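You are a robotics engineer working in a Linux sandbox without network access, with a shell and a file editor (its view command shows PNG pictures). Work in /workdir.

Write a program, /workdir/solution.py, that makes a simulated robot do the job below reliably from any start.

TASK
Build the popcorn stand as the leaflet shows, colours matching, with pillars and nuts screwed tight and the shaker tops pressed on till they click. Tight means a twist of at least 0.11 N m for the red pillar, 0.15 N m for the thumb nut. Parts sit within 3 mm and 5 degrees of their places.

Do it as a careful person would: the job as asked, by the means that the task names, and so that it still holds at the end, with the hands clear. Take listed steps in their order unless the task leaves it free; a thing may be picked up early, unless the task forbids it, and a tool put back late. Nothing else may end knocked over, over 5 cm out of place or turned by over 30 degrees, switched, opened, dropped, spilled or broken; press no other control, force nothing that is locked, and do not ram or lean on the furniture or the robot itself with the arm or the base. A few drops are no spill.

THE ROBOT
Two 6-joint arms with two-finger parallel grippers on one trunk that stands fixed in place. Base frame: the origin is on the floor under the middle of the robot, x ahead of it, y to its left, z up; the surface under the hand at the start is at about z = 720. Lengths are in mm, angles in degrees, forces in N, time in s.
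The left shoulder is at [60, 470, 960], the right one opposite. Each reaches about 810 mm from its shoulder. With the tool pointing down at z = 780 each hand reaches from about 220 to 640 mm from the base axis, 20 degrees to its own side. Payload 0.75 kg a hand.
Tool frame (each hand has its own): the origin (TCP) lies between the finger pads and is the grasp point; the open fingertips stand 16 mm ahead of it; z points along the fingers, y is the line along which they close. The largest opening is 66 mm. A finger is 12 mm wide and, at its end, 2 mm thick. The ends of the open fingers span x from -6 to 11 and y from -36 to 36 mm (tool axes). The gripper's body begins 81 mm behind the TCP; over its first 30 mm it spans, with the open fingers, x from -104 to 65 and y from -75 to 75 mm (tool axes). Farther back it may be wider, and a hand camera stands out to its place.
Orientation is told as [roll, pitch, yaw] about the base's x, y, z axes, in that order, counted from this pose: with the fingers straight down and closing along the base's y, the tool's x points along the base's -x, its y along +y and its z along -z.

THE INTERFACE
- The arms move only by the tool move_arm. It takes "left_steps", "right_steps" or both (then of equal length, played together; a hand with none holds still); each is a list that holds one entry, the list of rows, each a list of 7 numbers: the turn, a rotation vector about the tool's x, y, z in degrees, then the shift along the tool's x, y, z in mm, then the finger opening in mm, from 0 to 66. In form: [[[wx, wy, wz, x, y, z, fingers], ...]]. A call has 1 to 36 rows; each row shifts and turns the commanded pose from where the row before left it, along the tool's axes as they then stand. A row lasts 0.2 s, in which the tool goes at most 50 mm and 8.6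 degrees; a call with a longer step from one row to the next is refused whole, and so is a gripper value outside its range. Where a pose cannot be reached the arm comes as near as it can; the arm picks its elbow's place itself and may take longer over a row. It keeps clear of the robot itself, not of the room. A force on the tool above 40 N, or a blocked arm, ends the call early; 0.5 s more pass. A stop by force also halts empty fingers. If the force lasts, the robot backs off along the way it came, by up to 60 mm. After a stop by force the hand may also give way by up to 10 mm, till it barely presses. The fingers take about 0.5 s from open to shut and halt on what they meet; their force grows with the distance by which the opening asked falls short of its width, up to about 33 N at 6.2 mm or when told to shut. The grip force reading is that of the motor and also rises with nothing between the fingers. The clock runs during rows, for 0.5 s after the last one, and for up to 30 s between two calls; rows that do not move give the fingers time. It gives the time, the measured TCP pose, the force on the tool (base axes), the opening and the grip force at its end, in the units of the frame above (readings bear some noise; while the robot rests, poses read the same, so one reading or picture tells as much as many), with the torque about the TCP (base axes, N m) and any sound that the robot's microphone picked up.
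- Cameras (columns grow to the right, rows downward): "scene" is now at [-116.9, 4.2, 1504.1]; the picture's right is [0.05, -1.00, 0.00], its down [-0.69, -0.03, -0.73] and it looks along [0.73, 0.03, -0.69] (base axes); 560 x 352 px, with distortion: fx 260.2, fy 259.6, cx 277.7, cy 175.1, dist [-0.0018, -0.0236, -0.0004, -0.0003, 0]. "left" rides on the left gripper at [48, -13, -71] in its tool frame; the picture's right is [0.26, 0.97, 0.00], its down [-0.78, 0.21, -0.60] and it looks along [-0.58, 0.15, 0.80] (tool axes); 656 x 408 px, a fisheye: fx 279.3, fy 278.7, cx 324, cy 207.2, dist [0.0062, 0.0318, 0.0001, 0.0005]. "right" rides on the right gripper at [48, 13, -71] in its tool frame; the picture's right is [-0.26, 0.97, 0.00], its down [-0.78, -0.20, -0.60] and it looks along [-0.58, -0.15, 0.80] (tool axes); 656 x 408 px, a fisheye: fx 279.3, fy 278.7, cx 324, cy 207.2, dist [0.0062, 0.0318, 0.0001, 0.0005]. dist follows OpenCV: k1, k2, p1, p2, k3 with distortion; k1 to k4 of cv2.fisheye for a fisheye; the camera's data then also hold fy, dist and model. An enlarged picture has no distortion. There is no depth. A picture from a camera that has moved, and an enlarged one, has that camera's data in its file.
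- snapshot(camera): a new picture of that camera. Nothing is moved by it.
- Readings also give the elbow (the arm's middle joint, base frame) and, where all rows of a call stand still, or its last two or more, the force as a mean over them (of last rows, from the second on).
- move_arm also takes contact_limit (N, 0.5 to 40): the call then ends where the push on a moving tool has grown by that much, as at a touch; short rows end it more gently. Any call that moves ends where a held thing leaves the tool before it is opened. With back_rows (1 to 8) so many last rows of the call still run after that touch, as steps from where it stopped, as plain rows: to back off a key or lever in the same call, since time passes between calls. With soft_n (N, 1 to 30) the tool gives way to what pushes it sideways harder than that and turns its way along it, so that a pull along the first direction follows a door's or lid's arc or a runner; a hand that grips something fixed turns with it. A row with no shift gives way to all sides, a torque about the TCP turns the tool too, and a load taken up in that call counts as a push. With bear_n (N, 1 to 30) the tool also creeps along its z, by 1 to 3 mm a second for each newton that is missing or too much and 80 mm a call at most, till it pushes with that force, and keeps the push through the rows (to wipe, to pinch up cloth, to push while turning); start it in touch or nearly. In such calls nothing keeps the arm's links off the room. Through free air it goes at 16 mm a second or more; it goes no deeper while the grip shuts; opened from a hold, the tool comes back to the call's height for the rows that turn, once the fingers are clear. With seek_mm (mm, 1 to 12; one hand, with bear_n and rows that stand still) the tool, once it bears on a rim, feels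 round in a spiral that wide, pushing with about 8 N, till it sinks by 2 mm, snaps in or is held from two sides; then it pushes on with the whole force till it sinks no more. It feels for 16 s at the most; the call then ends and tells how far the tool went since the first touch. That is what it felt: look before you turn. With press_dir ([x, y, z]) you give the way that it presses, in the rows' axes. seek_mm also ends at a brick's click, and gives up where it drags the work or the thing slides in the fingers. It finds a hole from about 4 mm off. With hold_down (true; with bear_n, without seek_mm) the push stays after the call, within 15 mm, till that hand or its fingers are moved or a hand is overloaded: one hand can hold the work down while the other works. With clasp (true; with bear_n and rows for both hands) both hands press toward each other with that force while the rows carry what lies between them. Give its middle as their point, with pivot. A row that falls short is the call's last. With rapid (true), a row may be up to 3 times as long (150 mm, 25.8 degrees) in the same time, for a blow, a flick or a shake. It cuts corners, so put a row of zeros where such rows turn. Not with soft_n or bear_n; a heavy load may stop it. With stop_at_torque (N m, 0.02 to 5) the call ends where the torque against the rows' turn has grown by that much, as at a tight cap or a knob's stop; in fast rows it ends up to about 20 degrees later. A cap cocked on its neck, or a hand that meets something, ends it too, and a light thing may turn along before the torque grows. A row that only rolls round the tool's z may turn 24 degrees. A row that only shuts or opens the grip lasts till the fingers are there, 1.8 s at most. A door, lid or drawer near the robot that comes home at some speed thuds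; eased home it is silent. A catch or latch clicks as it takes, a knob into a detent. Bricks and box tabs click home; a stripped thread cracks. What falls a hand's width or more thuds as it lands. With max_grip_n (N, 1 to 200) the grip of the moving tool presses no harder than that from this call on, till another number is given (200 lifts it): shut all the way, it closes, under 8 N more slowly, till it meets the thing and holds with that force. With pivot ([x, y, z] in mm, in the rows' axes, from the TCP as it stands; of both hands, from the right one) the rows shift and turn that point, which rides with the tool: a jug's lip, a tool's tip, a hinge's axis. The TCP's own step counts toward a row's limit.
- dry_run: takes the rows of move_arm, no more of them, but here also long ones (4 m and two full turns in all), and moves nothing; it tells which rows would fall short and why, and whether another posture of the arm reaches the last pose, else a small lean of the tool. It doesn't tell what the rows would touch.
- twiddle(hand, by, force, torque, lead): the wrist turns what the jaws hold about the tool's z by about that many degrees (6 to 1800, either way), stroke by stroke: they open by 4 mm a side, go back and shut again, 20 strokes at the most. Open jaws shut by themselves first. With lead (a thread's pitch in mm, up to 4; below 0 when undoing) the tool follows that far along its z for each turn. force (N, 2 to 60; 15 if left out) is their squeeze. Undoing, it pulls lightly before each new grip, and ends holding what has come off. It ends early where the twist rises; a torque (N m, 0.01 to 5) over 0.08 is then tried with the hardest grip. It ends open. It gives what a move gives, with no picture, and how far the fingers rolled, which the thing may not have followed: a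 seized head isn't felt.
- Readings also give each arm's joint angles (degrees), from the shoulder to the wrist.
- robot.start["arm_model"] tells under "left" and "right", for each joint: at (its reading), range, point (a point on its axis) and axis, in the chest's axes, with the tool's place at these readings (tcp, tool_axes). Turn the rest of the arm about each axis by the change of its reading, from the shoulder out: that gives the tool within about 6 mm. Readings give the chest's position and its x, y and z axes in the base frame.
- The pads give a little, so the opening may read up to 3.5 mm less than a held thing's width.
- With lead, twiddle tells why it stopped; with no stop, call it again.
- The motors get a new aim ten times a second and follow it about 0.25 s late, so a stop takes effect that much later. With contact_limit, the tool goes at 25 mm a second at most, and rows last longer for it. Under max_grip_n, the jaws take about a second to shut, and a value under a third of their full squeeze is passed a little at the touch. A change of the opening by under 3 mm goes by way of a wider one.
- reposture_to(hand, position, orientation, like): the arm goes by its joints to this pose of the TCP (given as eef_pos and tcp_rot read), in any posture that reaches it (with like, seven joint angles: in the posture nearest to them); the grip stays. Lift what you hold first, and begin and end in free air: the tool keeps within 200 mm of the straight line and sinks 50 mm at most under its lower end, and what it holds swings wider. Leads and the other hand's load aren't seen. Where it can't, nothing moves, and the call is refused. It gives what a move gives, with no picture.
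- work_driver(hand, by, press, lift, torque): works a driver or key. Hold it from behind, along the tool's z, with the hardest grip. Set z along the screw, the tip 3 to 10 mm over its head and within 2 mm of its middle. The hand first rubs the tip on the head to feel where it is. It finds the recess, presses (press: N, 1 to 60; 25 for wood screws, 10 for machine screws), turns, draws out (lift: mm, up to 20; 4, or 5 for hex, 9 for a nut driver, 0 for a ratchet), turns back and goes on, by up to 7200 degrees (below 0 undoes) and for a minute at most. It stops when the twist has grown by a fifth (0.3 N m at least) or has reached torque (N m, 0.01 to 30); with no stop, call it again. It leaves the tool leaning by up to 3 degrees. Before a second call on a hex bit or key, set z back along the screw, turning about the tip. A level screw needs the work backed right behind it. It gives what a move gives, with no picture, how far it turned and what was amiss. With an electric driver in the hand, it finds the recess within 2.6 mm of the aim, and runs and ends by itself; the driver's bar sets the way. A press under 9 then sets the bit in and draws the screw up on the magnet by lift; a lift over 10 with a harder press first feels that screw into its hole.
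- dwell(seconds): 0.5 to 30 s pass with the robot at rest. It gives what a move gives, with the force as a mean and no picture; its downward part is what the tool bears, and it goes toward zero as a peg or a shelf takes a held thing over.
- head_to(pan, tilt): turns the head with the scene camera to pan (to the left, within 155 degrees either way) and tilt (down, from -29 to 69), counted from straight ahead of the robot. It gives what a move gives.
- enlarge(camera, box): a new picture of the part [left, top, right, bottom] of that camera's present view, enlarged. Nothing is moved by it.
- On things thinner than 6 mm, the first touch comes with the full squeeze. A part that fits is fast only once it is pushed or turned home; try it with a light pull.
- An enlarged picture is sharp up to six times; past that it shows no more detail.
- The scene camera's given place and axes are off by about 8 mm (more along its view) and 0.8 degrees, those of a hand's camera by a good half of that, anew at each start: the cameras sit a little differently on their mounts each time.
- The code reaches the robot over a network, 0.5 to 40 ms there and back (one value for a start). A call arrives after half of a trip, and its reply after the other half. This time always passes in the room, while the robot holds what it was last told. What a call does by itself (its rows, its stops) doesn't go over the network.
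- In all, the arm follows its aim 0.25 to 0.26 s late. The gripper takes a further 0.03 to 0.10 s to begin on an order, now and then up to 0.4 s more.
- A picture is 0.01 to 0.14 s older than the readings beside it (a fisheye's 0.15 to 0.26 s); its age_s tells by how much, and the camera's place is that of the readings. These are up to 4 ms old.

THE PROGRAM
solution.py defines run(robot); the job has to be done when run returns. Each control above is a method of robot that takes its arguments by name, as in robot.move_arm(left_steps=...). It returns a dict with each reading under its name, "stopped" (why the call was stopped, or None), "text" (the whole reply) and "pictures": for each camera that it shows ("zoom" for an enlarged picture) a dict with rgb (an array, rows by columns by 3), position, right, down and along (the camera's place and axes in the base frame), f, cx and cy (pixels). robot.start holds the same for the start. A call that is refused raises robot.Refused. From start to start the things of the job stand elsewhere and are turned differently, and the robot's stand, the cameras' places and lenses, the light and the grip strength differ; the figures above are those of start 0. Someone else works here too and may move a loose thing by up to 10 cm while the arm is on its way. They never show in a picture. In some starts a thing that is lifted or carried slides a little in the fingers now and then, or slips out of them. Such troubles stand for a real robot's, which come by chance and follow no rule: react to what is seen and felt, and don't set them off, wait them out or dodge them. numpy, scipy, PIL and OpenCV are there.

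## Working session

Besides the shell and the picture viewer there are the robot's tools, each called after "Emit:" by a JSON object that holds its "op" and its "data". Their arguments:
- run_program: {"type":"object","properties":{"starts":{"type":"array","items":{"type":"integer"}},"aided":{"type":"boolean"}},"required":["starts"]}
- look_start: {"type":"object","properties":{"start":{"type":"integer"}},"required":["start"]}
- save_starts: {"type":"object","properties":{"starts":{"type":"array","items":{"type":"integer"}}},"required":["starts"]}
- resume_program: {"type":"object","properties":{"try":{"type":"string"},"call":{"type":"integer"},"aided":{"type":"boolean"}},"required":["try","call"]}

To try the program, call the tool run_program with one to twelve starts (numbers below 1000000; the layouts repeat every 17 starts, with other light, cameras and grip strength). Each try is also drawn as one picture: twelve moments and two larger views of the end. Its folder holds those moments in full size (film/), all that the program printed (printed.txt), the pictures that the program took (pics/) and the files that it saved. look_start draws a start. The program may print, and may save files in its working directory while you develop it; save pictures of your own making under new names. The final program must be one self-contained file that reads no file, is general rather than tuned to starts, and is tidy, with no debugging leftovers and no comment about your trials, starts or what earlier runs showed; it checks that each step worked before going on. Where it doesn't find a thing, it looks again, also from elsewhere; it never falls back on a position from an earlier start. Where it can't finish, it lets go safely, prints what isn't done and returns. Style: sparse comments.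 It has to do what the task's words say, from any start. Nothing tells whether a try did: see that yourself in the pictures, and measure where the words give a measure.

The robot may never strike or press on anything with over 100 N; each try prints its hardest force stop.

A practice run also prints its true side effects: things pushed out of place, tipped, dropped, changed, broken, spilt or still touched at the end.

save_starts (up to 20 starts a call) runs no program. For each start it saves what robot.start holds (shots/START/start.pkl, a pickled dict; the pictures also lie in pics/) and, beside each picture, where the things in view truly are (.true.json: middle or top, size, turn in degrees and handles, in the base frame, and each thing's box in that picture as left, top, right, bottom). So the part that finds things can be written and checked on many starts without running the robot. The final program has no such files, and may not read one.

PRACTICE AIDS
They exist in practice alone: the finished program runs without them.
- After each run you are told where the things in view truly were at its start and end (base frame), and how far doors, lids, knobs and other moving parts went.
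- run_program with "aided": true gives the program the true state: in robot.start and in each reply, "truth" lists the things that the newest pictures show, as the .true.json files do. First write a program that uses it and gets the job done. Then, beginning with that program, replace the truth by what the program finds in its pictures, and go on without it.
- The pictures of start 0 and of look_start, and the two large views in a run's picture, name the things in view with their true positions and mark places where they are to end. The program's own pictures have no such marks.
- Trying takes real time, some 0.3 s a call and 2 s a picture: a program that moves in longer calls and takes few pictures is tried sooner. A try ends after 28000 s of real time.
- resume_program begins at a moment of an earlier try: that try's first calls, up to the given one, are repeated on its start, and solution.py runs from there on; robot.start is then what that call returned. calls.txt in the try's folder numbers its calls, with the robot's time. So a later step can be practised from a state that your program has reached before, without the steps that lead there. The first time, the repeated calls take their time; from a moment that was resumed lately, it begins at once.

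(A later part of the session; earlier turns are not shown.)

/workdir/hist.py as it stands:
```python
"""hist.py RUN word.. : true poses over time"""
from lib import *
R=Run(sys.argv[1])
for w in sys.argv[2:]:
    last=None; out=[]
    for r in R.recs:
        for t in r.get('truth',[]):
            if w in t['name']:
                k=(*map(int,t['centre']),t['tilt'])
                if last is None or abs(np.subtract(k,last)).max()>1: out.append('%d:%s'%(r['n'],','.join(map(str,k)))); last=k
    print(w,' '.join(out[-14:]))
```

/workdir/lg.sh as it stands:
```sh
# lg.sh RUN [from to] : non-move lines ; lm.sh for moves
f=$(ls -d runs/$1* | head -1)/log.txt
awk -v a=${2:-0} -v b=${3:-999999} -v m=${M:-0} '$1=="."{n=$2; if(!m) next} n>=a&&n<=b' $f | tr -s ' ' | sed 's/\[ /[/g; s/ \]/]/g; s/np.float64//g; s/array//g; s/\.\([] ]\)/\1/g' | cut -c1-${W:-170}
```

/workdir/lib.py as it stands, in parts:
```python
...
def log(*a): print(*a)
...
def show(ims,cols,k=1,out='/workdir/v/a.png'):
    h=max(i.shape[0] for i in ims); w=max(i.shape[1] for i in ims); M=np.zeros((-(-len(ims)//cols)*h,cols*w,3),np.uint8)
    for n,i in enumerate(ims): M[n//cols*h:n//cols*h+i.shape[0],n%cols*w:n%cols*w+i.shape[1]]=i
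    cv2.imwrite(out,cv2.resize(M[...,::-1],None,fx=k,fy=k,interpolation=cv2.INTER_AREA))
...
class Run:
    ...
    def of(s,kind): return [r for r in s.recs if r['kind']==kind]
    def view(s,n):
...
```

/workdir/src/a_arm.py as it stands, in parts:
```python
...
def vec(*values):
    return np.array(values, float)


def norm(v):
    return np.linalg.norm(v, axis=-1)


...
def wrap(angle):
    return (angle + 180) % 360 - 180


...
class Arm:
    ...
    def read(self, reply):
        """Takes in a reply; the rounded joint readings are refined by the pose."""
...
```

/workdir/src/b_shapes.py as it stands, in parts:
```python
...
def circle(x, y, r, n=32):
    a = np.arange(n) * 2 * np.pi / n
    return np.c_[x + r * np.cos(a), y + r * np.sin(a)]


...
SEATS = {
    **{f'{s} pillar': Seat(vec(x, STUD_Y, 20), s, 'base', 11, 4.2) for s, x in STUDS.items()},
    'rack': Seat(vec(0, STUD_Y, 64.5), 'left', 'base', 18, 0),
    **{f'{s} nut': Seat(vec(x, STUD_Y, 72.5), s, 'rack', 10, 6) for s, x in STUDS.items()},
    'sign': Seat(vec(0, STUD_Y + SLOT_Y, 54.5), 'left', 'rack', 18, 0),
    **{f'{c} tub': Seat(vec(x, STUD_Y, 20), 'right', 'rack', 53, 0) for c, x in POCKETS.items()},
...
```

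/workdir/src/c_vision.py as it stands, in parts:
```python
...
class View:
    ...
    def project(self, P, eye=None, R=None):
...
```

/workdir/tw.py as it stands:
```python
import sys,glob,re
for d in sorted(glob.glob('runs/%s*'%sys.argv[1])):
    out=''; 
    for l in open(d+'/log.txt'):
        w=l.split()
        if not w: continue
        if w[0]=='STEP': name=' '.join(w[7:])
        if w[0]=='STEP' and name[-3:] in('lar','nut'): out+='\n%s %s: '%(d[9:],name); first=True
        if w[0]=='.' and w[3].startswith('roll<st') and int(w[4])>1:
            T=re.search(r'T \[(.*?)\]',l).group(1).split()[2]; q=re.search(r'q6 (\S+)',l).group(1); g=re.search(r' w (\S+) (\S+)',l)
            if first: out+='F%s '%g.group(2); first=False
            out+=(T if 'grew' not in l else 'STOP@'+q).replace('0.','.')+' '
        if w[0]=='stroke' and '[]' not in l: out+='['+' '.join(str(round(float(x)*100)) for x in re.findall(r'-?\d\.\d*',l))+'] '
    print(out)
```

View /workdir/runs/036_start52/film.png

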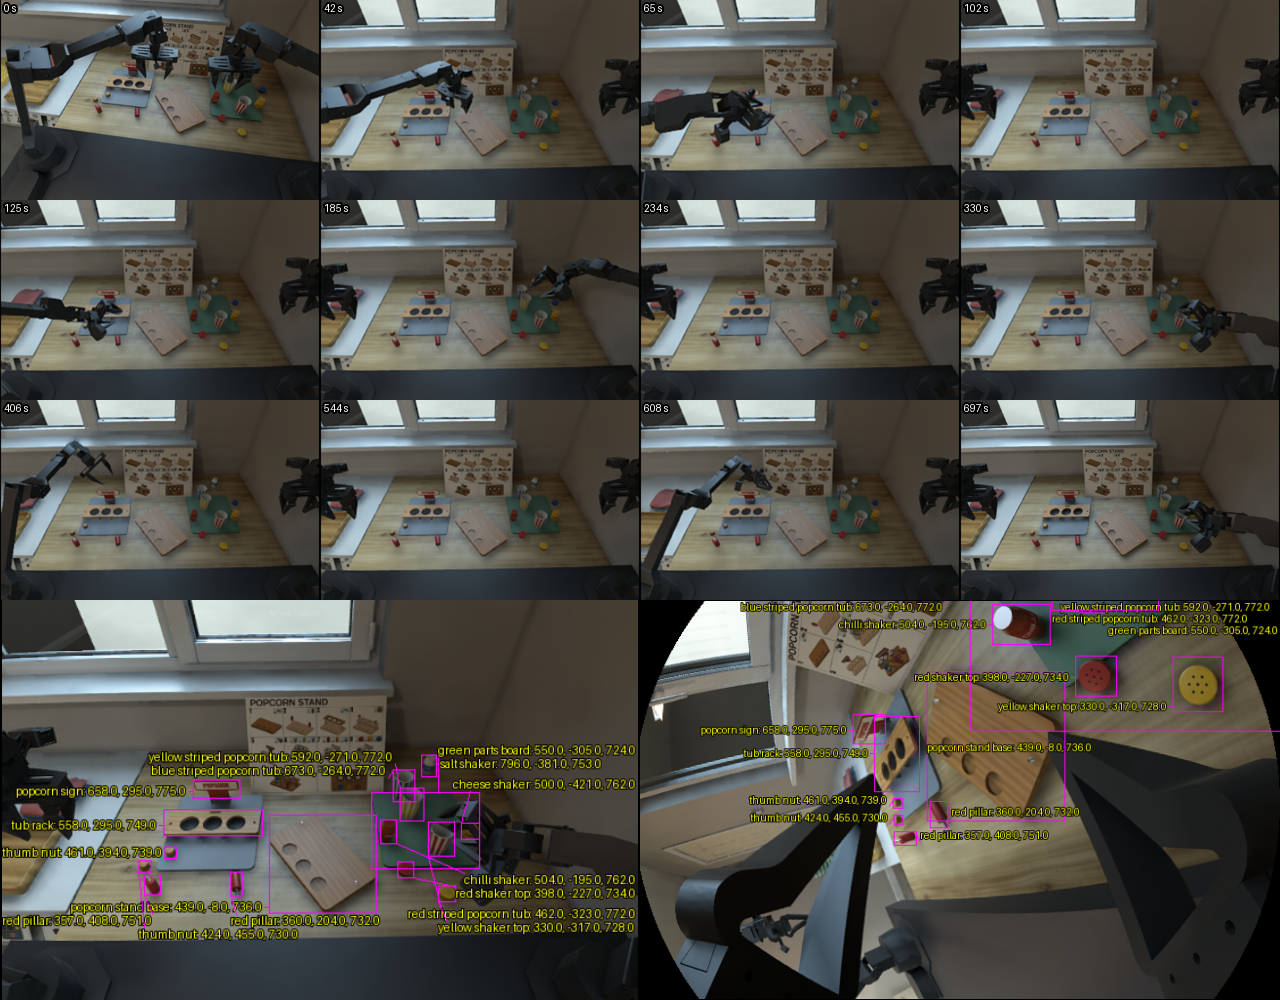

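```bash
cd /workdir; export OMP_NUM_THREADS=1 OPENBLAS_NUM_THREADS=1; bash lg.sh 036_start54 618 641; bash lg.sh 036_start57 515 539;  bash lg.sh 036_start56 515 540; python sm.py 036_start62;  python sm.py 036_start7; python - <<'E'
from lib import *
R=Run('036_start56'); v=R.view(R.of('top')[0]['n']); im=v.rgb.copy()
for x in range(200,1000,100):
    for y in range(-700,700,100): u=v.project(vec(x,y,720)); cv2.circle(im,tuple(np.int32(u)),3,(0,255,255) if x!=500 and y else (255,0,0),-1)
show([im],1,.8)
E
```

```text
 shift right nut ('left', (2.5), ([460., -80., 730]), 0)
 fit 628 grip right nut 0.92 d [2.3 0.6 -1.1] r [0 -0.1 0] ERR [-3.5 -5.5 -0.6] tilt 0
 fit 632 grip right nut 0.93 d [0 0.2 -0.1] r [0.1 -0.4 -0] ERR [-3.4 -5.3 -0.7] tilt 0
 fit 640 check_hold right nut 0.98 d [-1.3 -0 0.6] r [0.2 -1.2 0] ERR [-4.2 -5.8 -0.3] tilt 0
SETBACK 640 there is no place to put the right nut
SETBACK 641 there is no place to put the right nut
 shift right nut ('left', (2.2), ([460., -80., 730]), 0)
 fit 524 grip right nut 0.98 d [2 0 -0.5] r [0.2 0.1 -0] ERR [5.9 0 -0] tilt 0
 fit 528 grip right nut 0.92 d [-0.3 0.1 0] r [0.1 0.1 -0] ERR [5.6 0.1 0] tilt 0
 fit 538 check_hold right nut 0.99 d [-1.2 -0.5 1.2] r [0.2 -1.2 -0] ERR [4.3 -0.9 1.3] tilt 1
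SETBACK 538 there is no place to put the right nut
SETBACK 539 there is no place to put the right nut
 stroke [0.16 0.25 0.2 0.27 0.26]
STEP 520 t 798.7 real 1933 mount right nut
 fit 524 spot right nut 0.94 d [-0.3 -0.7 -0.1] r [-0.2 -0.1 0] ERR [4.3 -7.4 -0.2] tilt 0
 spot 524 right nut 0.94 [612.3 25.6 729.8] tilt 0 ERR [4.3 -7.4 -0.2] tilt 0
 shift right nut None
SETBACK 524 the right nut cannot be reached
STEP 527 t 817.7 real 1954 mount right nut
 fit 533 spot base 0.86 d [0.3 -1.4 -0] r [-0 0.4 0.2] ERR [2.4 -4.5 -0.5] tilt 0 yaw -0.9
 spot 533 base 0.86 [318.4 -32.5 730] tilt 0 ERR [2.4 -4.5 -0.5] tilt 0 yaw -0.9
 fit 538 spot right nut 0.83 d [-0.4 -0.5 -0.1] r [-0.1 -0.1 0] ERR [3.9 -8 -0.3] tilt 0
 spot 538 right nut 0.83 [611.9 25 729.7] tilt 0 ERR [3.9 -8 -0.3] tilt 0
 shift right nut None
SETBACK 538 the right nut cannot be reached
== runs/036_start62
get_bearings 0@0 | place_base 80@126 shift(blue top) **86 the blue top is no longer where it was | place_base 86@144 shift(red shaker) drag drag | left pillar 170@289 T0.22/4 | right pillar 270@453 shift(right pillar) stop291 T0.32/2 | rack 399@676 | left nut 448@741 T0.32/6 | right nut 585@962 ?590:right nut 0.32 e2 ?596:right nut 0.25 e77 ?612:right nut 0.30 e2 ?615:right nut 0.00 e3 **678 the right nut is nowhere to be seen | right nut 681@1135 ?693:right nut 0.27 e241 ?710:right nut 0.30 e2 ?713:right nut 0.00 e3 ?717:right nut 0.00 e3 **772 the right nut is nowhere to be seen | right nut 775@1321 ?789:right nut 0.34 e75 ?805:right nut 0.32 e2 ?809:right nut 0.00 e3 ?812:right nut 0.00 e3 **864 the right nut is nowhere to be seen | right nut 867@1500 ?880:right nut 0.31 e75 ?895:right nut 0.37 e2 ?899:right nut 0.00 e3 ?902:right nut 0.00 e3 **954 the right nut is nowhere to be seen | right nut 954@1671 ?967:right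 nut 0.28 e75 ?982:right nut 0.33 e2 ?986:right nut 0.00 e3 ?989:right nut 0.00 e3 **1042 the right nut is nowhere to be seen | END 1042 1840.8 3328
== runs/036_start7
get_bearings 0@0 | place_base 78@136 shift(yellow top) shift(right nut) drag drag | left pillar 176@327 T0.17/6 Tok | right pillar 276@488 shift(right pillar) T0.23/6 | rack 398@689 | left nut 441@745 T0.15/6 stop568 **578 the stand is no longer where it was | left nut 581@971 stop603 **613 the stand is no longer where it was | left nut 616@1025 T0.22/6 stop660 **670 the stand is no longer where it was | left nut 673@1103 T0.15/6 Tok | right nut 719@1166 stop819 seat 0.53 (-0 1 -0) a1.0 **829 the right nut is not home and fast | right nut 832@1359 drag ?856:base 0.16 e16 ?862:base 0.40 e64 ?877:base 0.33 e3 ?881:base 0.49 e279 shift(red tub) shift(red shaker) shift(yellow tub) shift(blue tub)! **987 the blue tub cannot be reached | right nut 987@1618 ?991:base 0.23 e436 ?998:base 0.47 e444 ?1001:base 0.21 e435 **1034 the fingers did not shut on the right nut | END 1034 1715.0 3040
```

View /workdir/v/a.png

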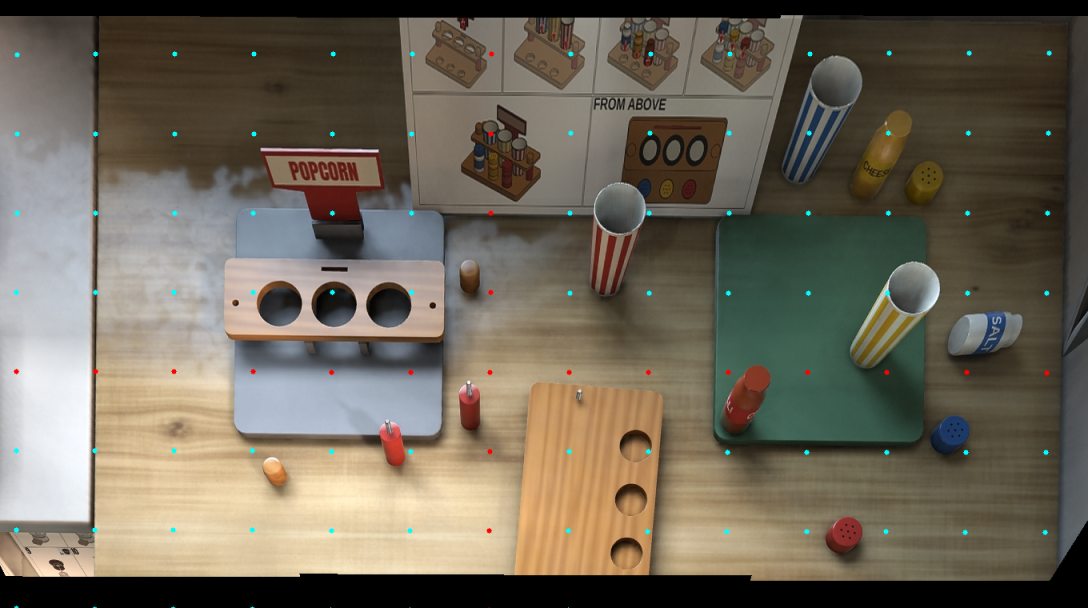

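```bash
cd /workdir; export OMP_NUM_THREADS=1 OPENBLAS_NUM_THREADS=1; python tw.py 036_start7; cat > mv.sh <<'E'
# compact moves
M=1 W=400 bash lg.sh $1 $2 $3 | grep -v "look<" | sed -E 's/ t [0-9.]+ p / /; s/; the commanded pose is now the measured one//; s/ \((left|right) hand\)//; s/stopped_at/st/; s/ tilt 0//' | cut -c1-${W:-190}
E
bash mv.sh 036_start7 548 578;  bash mv.sh 036_start7 812 822; python hist.py 036_start7 base; python hist.py 036_start62 "blue shaker top"; python hist.py 036_start57 salt; python hist.py 036_start60 "yellow striped" cheese chilli;  python hist.py 036_start63 "blue striped"
```

```text
start7 left pillar: F21.1 .03 -.03 .07 .02 .03 STOP@-30 [20 14 12 13 15 17] STOP@-113 [] 
start7 right pillar: F21.0 -.01 -.01 . .01 .04 STOP@-39 [20 21 19 9 26 23] 
start7 left nut: F20.8 .04 .01 .05 .03 -.04 .02 .04 .06 STOP@-97 [14 14 4 20 20 15] .1 -.03 
start7 left nut: F16.3 .02 
start7 left nut: F21.1 STOP@-133 [18 8 13 20 2 22] .06 .03 
start7 left nut: F21.1 STOP@-126 [17 10 10 12 20 15] STOP@-130 [] 
start7 right nut: F21.0 -.05 .02 .07 .09 .04 .02 .04 .05 .04 
start7 right nut: 
start7 right nut: 
  548 l roll<stroke 1 [330.8 90.1 814.2] z [-0.5 0.2] q6 -95 F [-1.8 1 -0.2] T [-0.15 -0.18 0.14] w 23.9 21.6 
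  549 l roll<stroke 1 [330.3 89.9 814] z [-0.5 0.2] q6 -91 F [1 -1.2 5.3] T [0.06 0.15 0.14] w 23.9 20.6 
  550 l roll<stroke 1 [329 89.4 814.1] z [-0.7 0.2] q6 -86 F [-2.6 3.1 1.1] T [-0.08 -0.14 0.04] w 23.2 20.6 
  551 l roll<stroke 1 [328.5 89.3 814.1] z [-0.7 0.3] q6 -83 F [-1.5 -1.4 3.4] T [0.01 0.04 0.2] w 23.2 20.8 
  552 l roll<stroke 1 [327.9 89.1 814.1] z [-0.7 0.3] q6 -79 F [-3.6 2.2 3.6] T [-0.09 -0.03 0.2] w 22.8 20.6 
  553 l roll<stroke 1 [328 89.2 814.1] z [-0.7 0.4] q6 -75 F [-1.9 1.6 3.7] T [-0.12 -0.03 0.15] w 22.4 20.9 
 stroke [0.14 0.14 0.04 0.2 0.2 0.15]
  554 l ease<screw 1 [327.8 89.3 814.2] z [-0.7 0.3] q6 -74 F [0.7 -1.1 -6.3] T [0.21 0.01 0.06] w 22.4 21.3 
  555 l fingers<screw 2 [328 88.6 815.4] z [-0.8 0.1] q6 -74 F [0.6 -1.1 -4.3] T [0.14 0.02 -0.01] w 36.5 0.1 
  556 l roll<screw 3 [329.8 87.1 817.4] z [-0.3 -0.3] q6 -135 F [3.3 -3.5 -3.4] T [0.1 0.11 0.06] w 36.5 0.0 
 fit 559 screw left nut 0.95 d [4.4 5.1 0] r [-0 0.2 -0] ERR [-2.8 1.2 0.5]
  560 l settle<screw 1 [335.4 90.1 816.7] z [0.3 -0.5] q6 -136 F [5.3 -6.1 -2.3] T [0.11 0.15 0.04] w 36.5 0.1 
  561 l settle<screw 1 [334.7 92.6 816.5] z [-0 0.1] q6 -136 F [-3.4 4 -1.6] T [-0.14 -0.12 0.01] w 36.5 0.2 
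  562 l settle<screw 1 [335.5 91.6 816.9] z [0.1 -0.2] q6 -136 F [-0.5 0.8 0] T [0.17 0.06 -0.05] w 36.5 0.0 
  563 l settle<screw 1 [335.3 91.4 816.9] z [0.1 -0.2] q6 -136 F [-0.5 0.2 -0.8] T [-0.12 -0.17 0] w 36.5 0.0 
  564 l settle<screw 1 [335.3 91.5 816.9] z [0.1 -0.2] q6 -136 F [1.6 -3.1 0.7] T [0.1 0.02 0.01] w 36.5 0.1 
  565 l settle<screw 1 [333.6 90.9 816.7] z [-0.4 -0.4] q6 -136 F [0.5 0.8 -0.8] T [-0.13 -0.12 0.01] w 36.5 0.1 
  566 l fingers<screw 2 [333.5 91.3 816.8] z [-0.4 -0.3] q6 -136 F [-2.5 2.2 0] T [-0.24 -0.14 0.06] w 23.9 20.9 
  567 l roll<st 7 [333.5 92.5 816.7] z [-0.6 -0.2] q6 -112 F [-2.7 3.4 0.8] T [-0.21 -0.13 0.1] w 23.6 21.1 
  568 l roll<st 18 [330.6 94 817.4] z [-1.1 0.2] q6 -15 F [-0.5 2.3 -0.1] T [-0.15 -0.18 -0.03] w 0.0 16.4 stopped in row 9: the held thing left the tool {'stopped in row 9 (left hand)': 'th
  569 l ease<screw 1 [330.9 93.5 818.2] z [-1.1 0.2] q6 -15 F [2.2 -3.3 -2.6] T [0.14 0.08 0.03] w 0.0 16.5 
  570 l fingers<screw 2 [329.7 92.6 818.9] z [-1.1 0.2] q6 -15 F [-0.7 0.7 -3.4] T [-0.11 -0.12 -0.04] w 36.1 0.1 
  571 l roll<screw 6 [323.2 81.7 819.7] z [-0.7 -1.3] q6 -133 F [3.1 -10.9 -0.8] T [0.15 0.05 -0.17] w 35.7 0.0 
 fit 574 screw left nut 0.27 d [1 0.4 -0.1] r [-0 0 -0] ERR [-26.8 -10.9 0.4]
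  575 l fingers<screw 2 [323.1 82 819.8] z [-0.6 -1.3] q6 -134 F [2.6 -10.2 -1.6] T [0.1 0.11 -0.06] w 36.1 0.3 
  576 l withdraw<screw 6 [324.1 81.6 880.2] z [-0.2 -1.8] q6 -134 F [0.7 -1.1 -4] T [-0.16 -0.06 -0.01] w 36.1 0.1 
 fit 578 sight base 0.12 d [-10.4 -4.2 0.5] r [-0 0.1 -1.4] ERR [-33.6 -16.2 0] yaw -0.0
SETBACK 578 the stand is no longer where it was
  812 r fingers<screw 2 [336.4 -140.3 815.4] z [-0.1 -0.2] q6 135 F [1 1 -3.8] T [0.07 -0.12 0.09] w 35.7 0.0 
  813 r roll<screw 12 [337.1 -140.4 815.9] z [0.1 -0.2] q6 -134 F [3.5 3.6 -0.9] T [-0.19 0.09 0.02] w 35.7 0.1 
 fit 816 screw right nut 0.67 d [0.1 -2 -0.3] r [0 0 0] ERR [-2.8 -1.4 0.2]
  817 r settle<screw 1 [336.9 -142.8 815] z [-0.1 -0.2] q6 -135 F [2.8 5.7 -0.7] T [-0.19 0.09 0.06] w 35.7 0.1 
  818 r fingers<screw 2 [336.4 -142.5 814.9] z [-0.2 -0.1] q6 -135 F [0.3 1.6 -0.5] T [0.05 -0.11 0.02] w 23.6 21.1 
  819 r roll<st 20 [341.7 -152.1 814.3] z [-0.6 -0.7] q6 -47 F [0 0.9 0] T [-0.11 -0.03 0.04] w 0.0 16.0 stopped in row 8: the held thing left the tool {'stopped in row 8 (right hand)': 'the
  820 r ease<screw 1 [342.6 -151.9 814.4] z [-0.4 -0.6] q6 -47 F [0.7 0.1 -3.6] T [-0.13 0.16 -0.05] w 0.0 16.6 
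  821 r fingers<screw 2 [344.1 -150.7 815.7] z [-0.1 -0.4] q6 -47 F [0.3 0.2 -3.8] T [0.01 -0.08 0.06] w 36.1 0.0 
  822 r roll<screw 4 [350.3 -150.3 817.5] z [0.6 0.3] q6 -134 F [6.2 4.4 -2.3] T [-0.12 0.09 -0.03] w 36.1 0.0 
base 233:323,-33,736,0 253:321,-30,736,0 362:321,-32,736,0 477:321,-34,736,0 497:320,-32,736,0 536:319,-30,736,0 559:318,-28,736,0 574:326,-26,736,0 609:333,-21,736,0 666:338,-15,736,0 773:336,-16,736,0 792:335,-19,736,0 825:332,-14,736,0 856:325,-33,736,0
blue shaker top 15:350,-166,728,0 86:308,-87,728,0 150:215,-82,728,0 170:212,-83,728,0
salt 15:366,-127,753,0 83:270,-147,753,0 113:268,-191,753,0
yellow striped 15:624,-186,772,0 878:622,-186,821,0 881:336,-26,857,0 884:339,-25,839,0 908:339,-24,783,0
cheese 15:365,-141,753,0 96:366,-141,804,0 109:290,-286,753,0 1031:297,-368,753,0 1062:299,-367,806,0 1066:262,-20,793,1 1069:264,-19,776,1 1083:265,-19,765,0
chilli 15:632,44,753,0 1158:631,45,796,1 1170:484,-91,753,0 1185:484,-92,799,1 1188:260,-87,793,1 1191:262,-88,776,0 1207:261,-85,765,0
blue striped 15:777,-424,763,0 755:775,-425,806,0 767:507,-124,763,0 774:535,-30,763,0 802:536,-30,812,0 813:505,-124,763,0 826:505,-126,811,2 829:331,47,860,1 832:332,46,842,2 860:333,48,783,0
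```

```bash
cd /workdir; export OMP_NUM_THREADS=1 OPENBLAS_NUM_THREADS=1; cat > turn.py <<'E'
"""turn.py RUN.. : true turn of screwed parts beyond whole turns"""
from lib import *
for a in sys.argv[1:]:
  for d in sorted(glob.glob('runs/%s*'%a)):
    R=Run(d[5:]); o=[]; F=re.findall(r'roll<st.* w \S+ (\S+)',open(d+'/log.txt').read()) if (re:=__import__('re')) else 0
    if not F: continue
    for name in list(SEATS)[:5]:
        if name=='rack': continue
        st=[s['n'] for s in R.of('state') if s['step'][-1]==name]
        if not st: continue
        nx=next((s['n'] for s in R.of('state') if s['n']>st[-1]),9999)
        mv=[m for m in R.of('move') if st[0]<m['n']<nx and m['who'][0]=='roll']
        if not mv: continue
        ys=[]
        for r in R.of('view'):
            b=[t for t in r['truth'] if 'base' in t['name'] or 'rack' in t['name'] and t['centre'][2]>780]
            c=[t for t in r['truth'] if name.split()[1] in t['name'] and norm(vec(*t['centre'][:2])-mv[0]['p'][:2])<30]
            if b and c and st[0]<r['n']: ys.append((r['n'],c[0]['yaw']-b[0]['yaw']))
        y0=[y for n,y in ys if n<mv[0]['n']]; y1=[y for n,y in ys if n>mv[-1]['n']]
        T=sorted(m['torque'][2] for m in mv)
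        if y0 and y1: o.append('%s %+d (%+d) T%.2f,%.2f'%(name[0]+name.split()[1][0],wrap(y0[-1]-y1[0]),wrap(y1[0]-y1[-1]),T[-1],T[-2]))
    print(d[5:],'F',F[0],' | '.join(o))
E
python turn.py 035 036
```

```text
035_start10 F 31.3 lp -1 (+1) T0.38,0.34 | rp +0 (+0) T0.27,0.25 | ln +21 (+1) T0.29,0.29 | rn +20 (+0) T0.29,0.29
035_start13 F 27.2 lp +1 (+0) T0.31,0.28 | rp +0 (+0) T0.29,0.29 | ln +19 (-1) T0.32,0.30 | rn +16 (+0) T0.30,0.28
035_start14 F 21.9 lp -145 (+0) T0.31,0.28 | rp -1 (+1) T0.29,0.28
035_start15 F 32.5 lp -5 (+0) T0.28,0.23 | rp +0 (+0) T0.36,0.25 | ln +18 (+0) T0.31,0.31
035_start2 F 32.8 lp +10 (+0) T0.26,0.23 | rp +0 (+0) T0.42,0.36 | ln +37 (+1) T0.33,0.27 | rn +17 (+0) T0.32,0.31
035_start7 F 21.2 lp +1 (+1) T0.24,0.21 | rp +0 (+0) T0.29,0.23
036_start51 F 29.1 lp +0 (-1) T0.34,0.23 | rp -1 (+1) T0.33,0.32 | ln +20 (+0) T0.26,0.26 | rn +20 (+0) T0.33,0.30
036_start54 F 33.5 lp +61 (+0) T0.30,0.25 | rp +0 (+0) T0.36,0.30 | ln +26 (+0) T0.37,0.32
036_start55 F 27.9 lp -1 (+0) T0.28,0.23 | rp +1 (-1) T0.35,0.30 | ln +19 (+0) T0.39,0.25 | rn +18 (+0) T0.33,0.33
036_start56 F 29.2 lp -148 (+0) T0.26,0.23 | rp +1 (-1) T0.33,0.27 | ln +18 (+0) T0.27,0.26
036_start57 F 31.3 lp +0 (+0) T0.31,0.30 | rp +0 (+0) T0.33,0.31 | ln +20 (+0) T0.30,0.28
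036_start59 F 33.0 lp +1 (+0) T0.26,0.22 | rp -3 (+1) T0.30,0.30 | ln +20 (+1) T0.36,0.23 | rn +16 (+0) T0.29,0.26
036_start60 F 33.3 lp +1 (-1) T0.42,0.33 | rp +0 (-1) T0.32,0.21 | ln +27 (+0) T0.37,0.27 | rn +20 (+0) T0.20,0.18
036_start62 F 27.3 lp +0 (+1) T0.33,0.22 | rp +0 (+0) T0.32,0.29 | ln +18 (+0) T0.32,0.26
036_start63 F 21.1 lp +1 (+0) T0.25,0.25 | rp -1 (+0) T0.28,0.26 | ln +18 (+1) T0.33,0.31 | rn +18 (+0) T0.25,0.24
036_start7 F 21.1 lp +13 (+1) T0.20,0.17 | rp +1 (-1) T0.26,0.23 | ln +18 (+0) T0.22,0.20 | rn +8 (+1) T0.09,0.07
```

```bash
cd /workdir; ls; wc -l src/*
```

```text
build.py
crops.py
ed.py
fitcam.py
fitkin.py
hist.py
lay.py
lg.sh
lib.py
maps.py
mock.py
mockall.sh
mont.py
mv.sh
pics
plane.py
rect.py
runs
shots
sm.py
solution.py
src
src_bak_035
start0
t1.py
t2.py
t3.py
t4.py
t5.py
tcal.py
tcal2.py
tcal3.py
tfind.py
tfind2.py
tik.py
tj.py
tplate.py
tseat.py
tshape.py
tshape2.py
tsign.py
tspot.py
turn.py
tw.py
v
why.py
   340 src/a_arm.py
   268 src/b_shapes.py
    63 src/base0.py
   441 src/c_vision.py
   259 src/d_plan.py
    88 src/dbg.py
   303 src/e_handle.py
   342 src/f_build.py
   117 src/lab.py
    61 src/lab2.py
  2282 total
```

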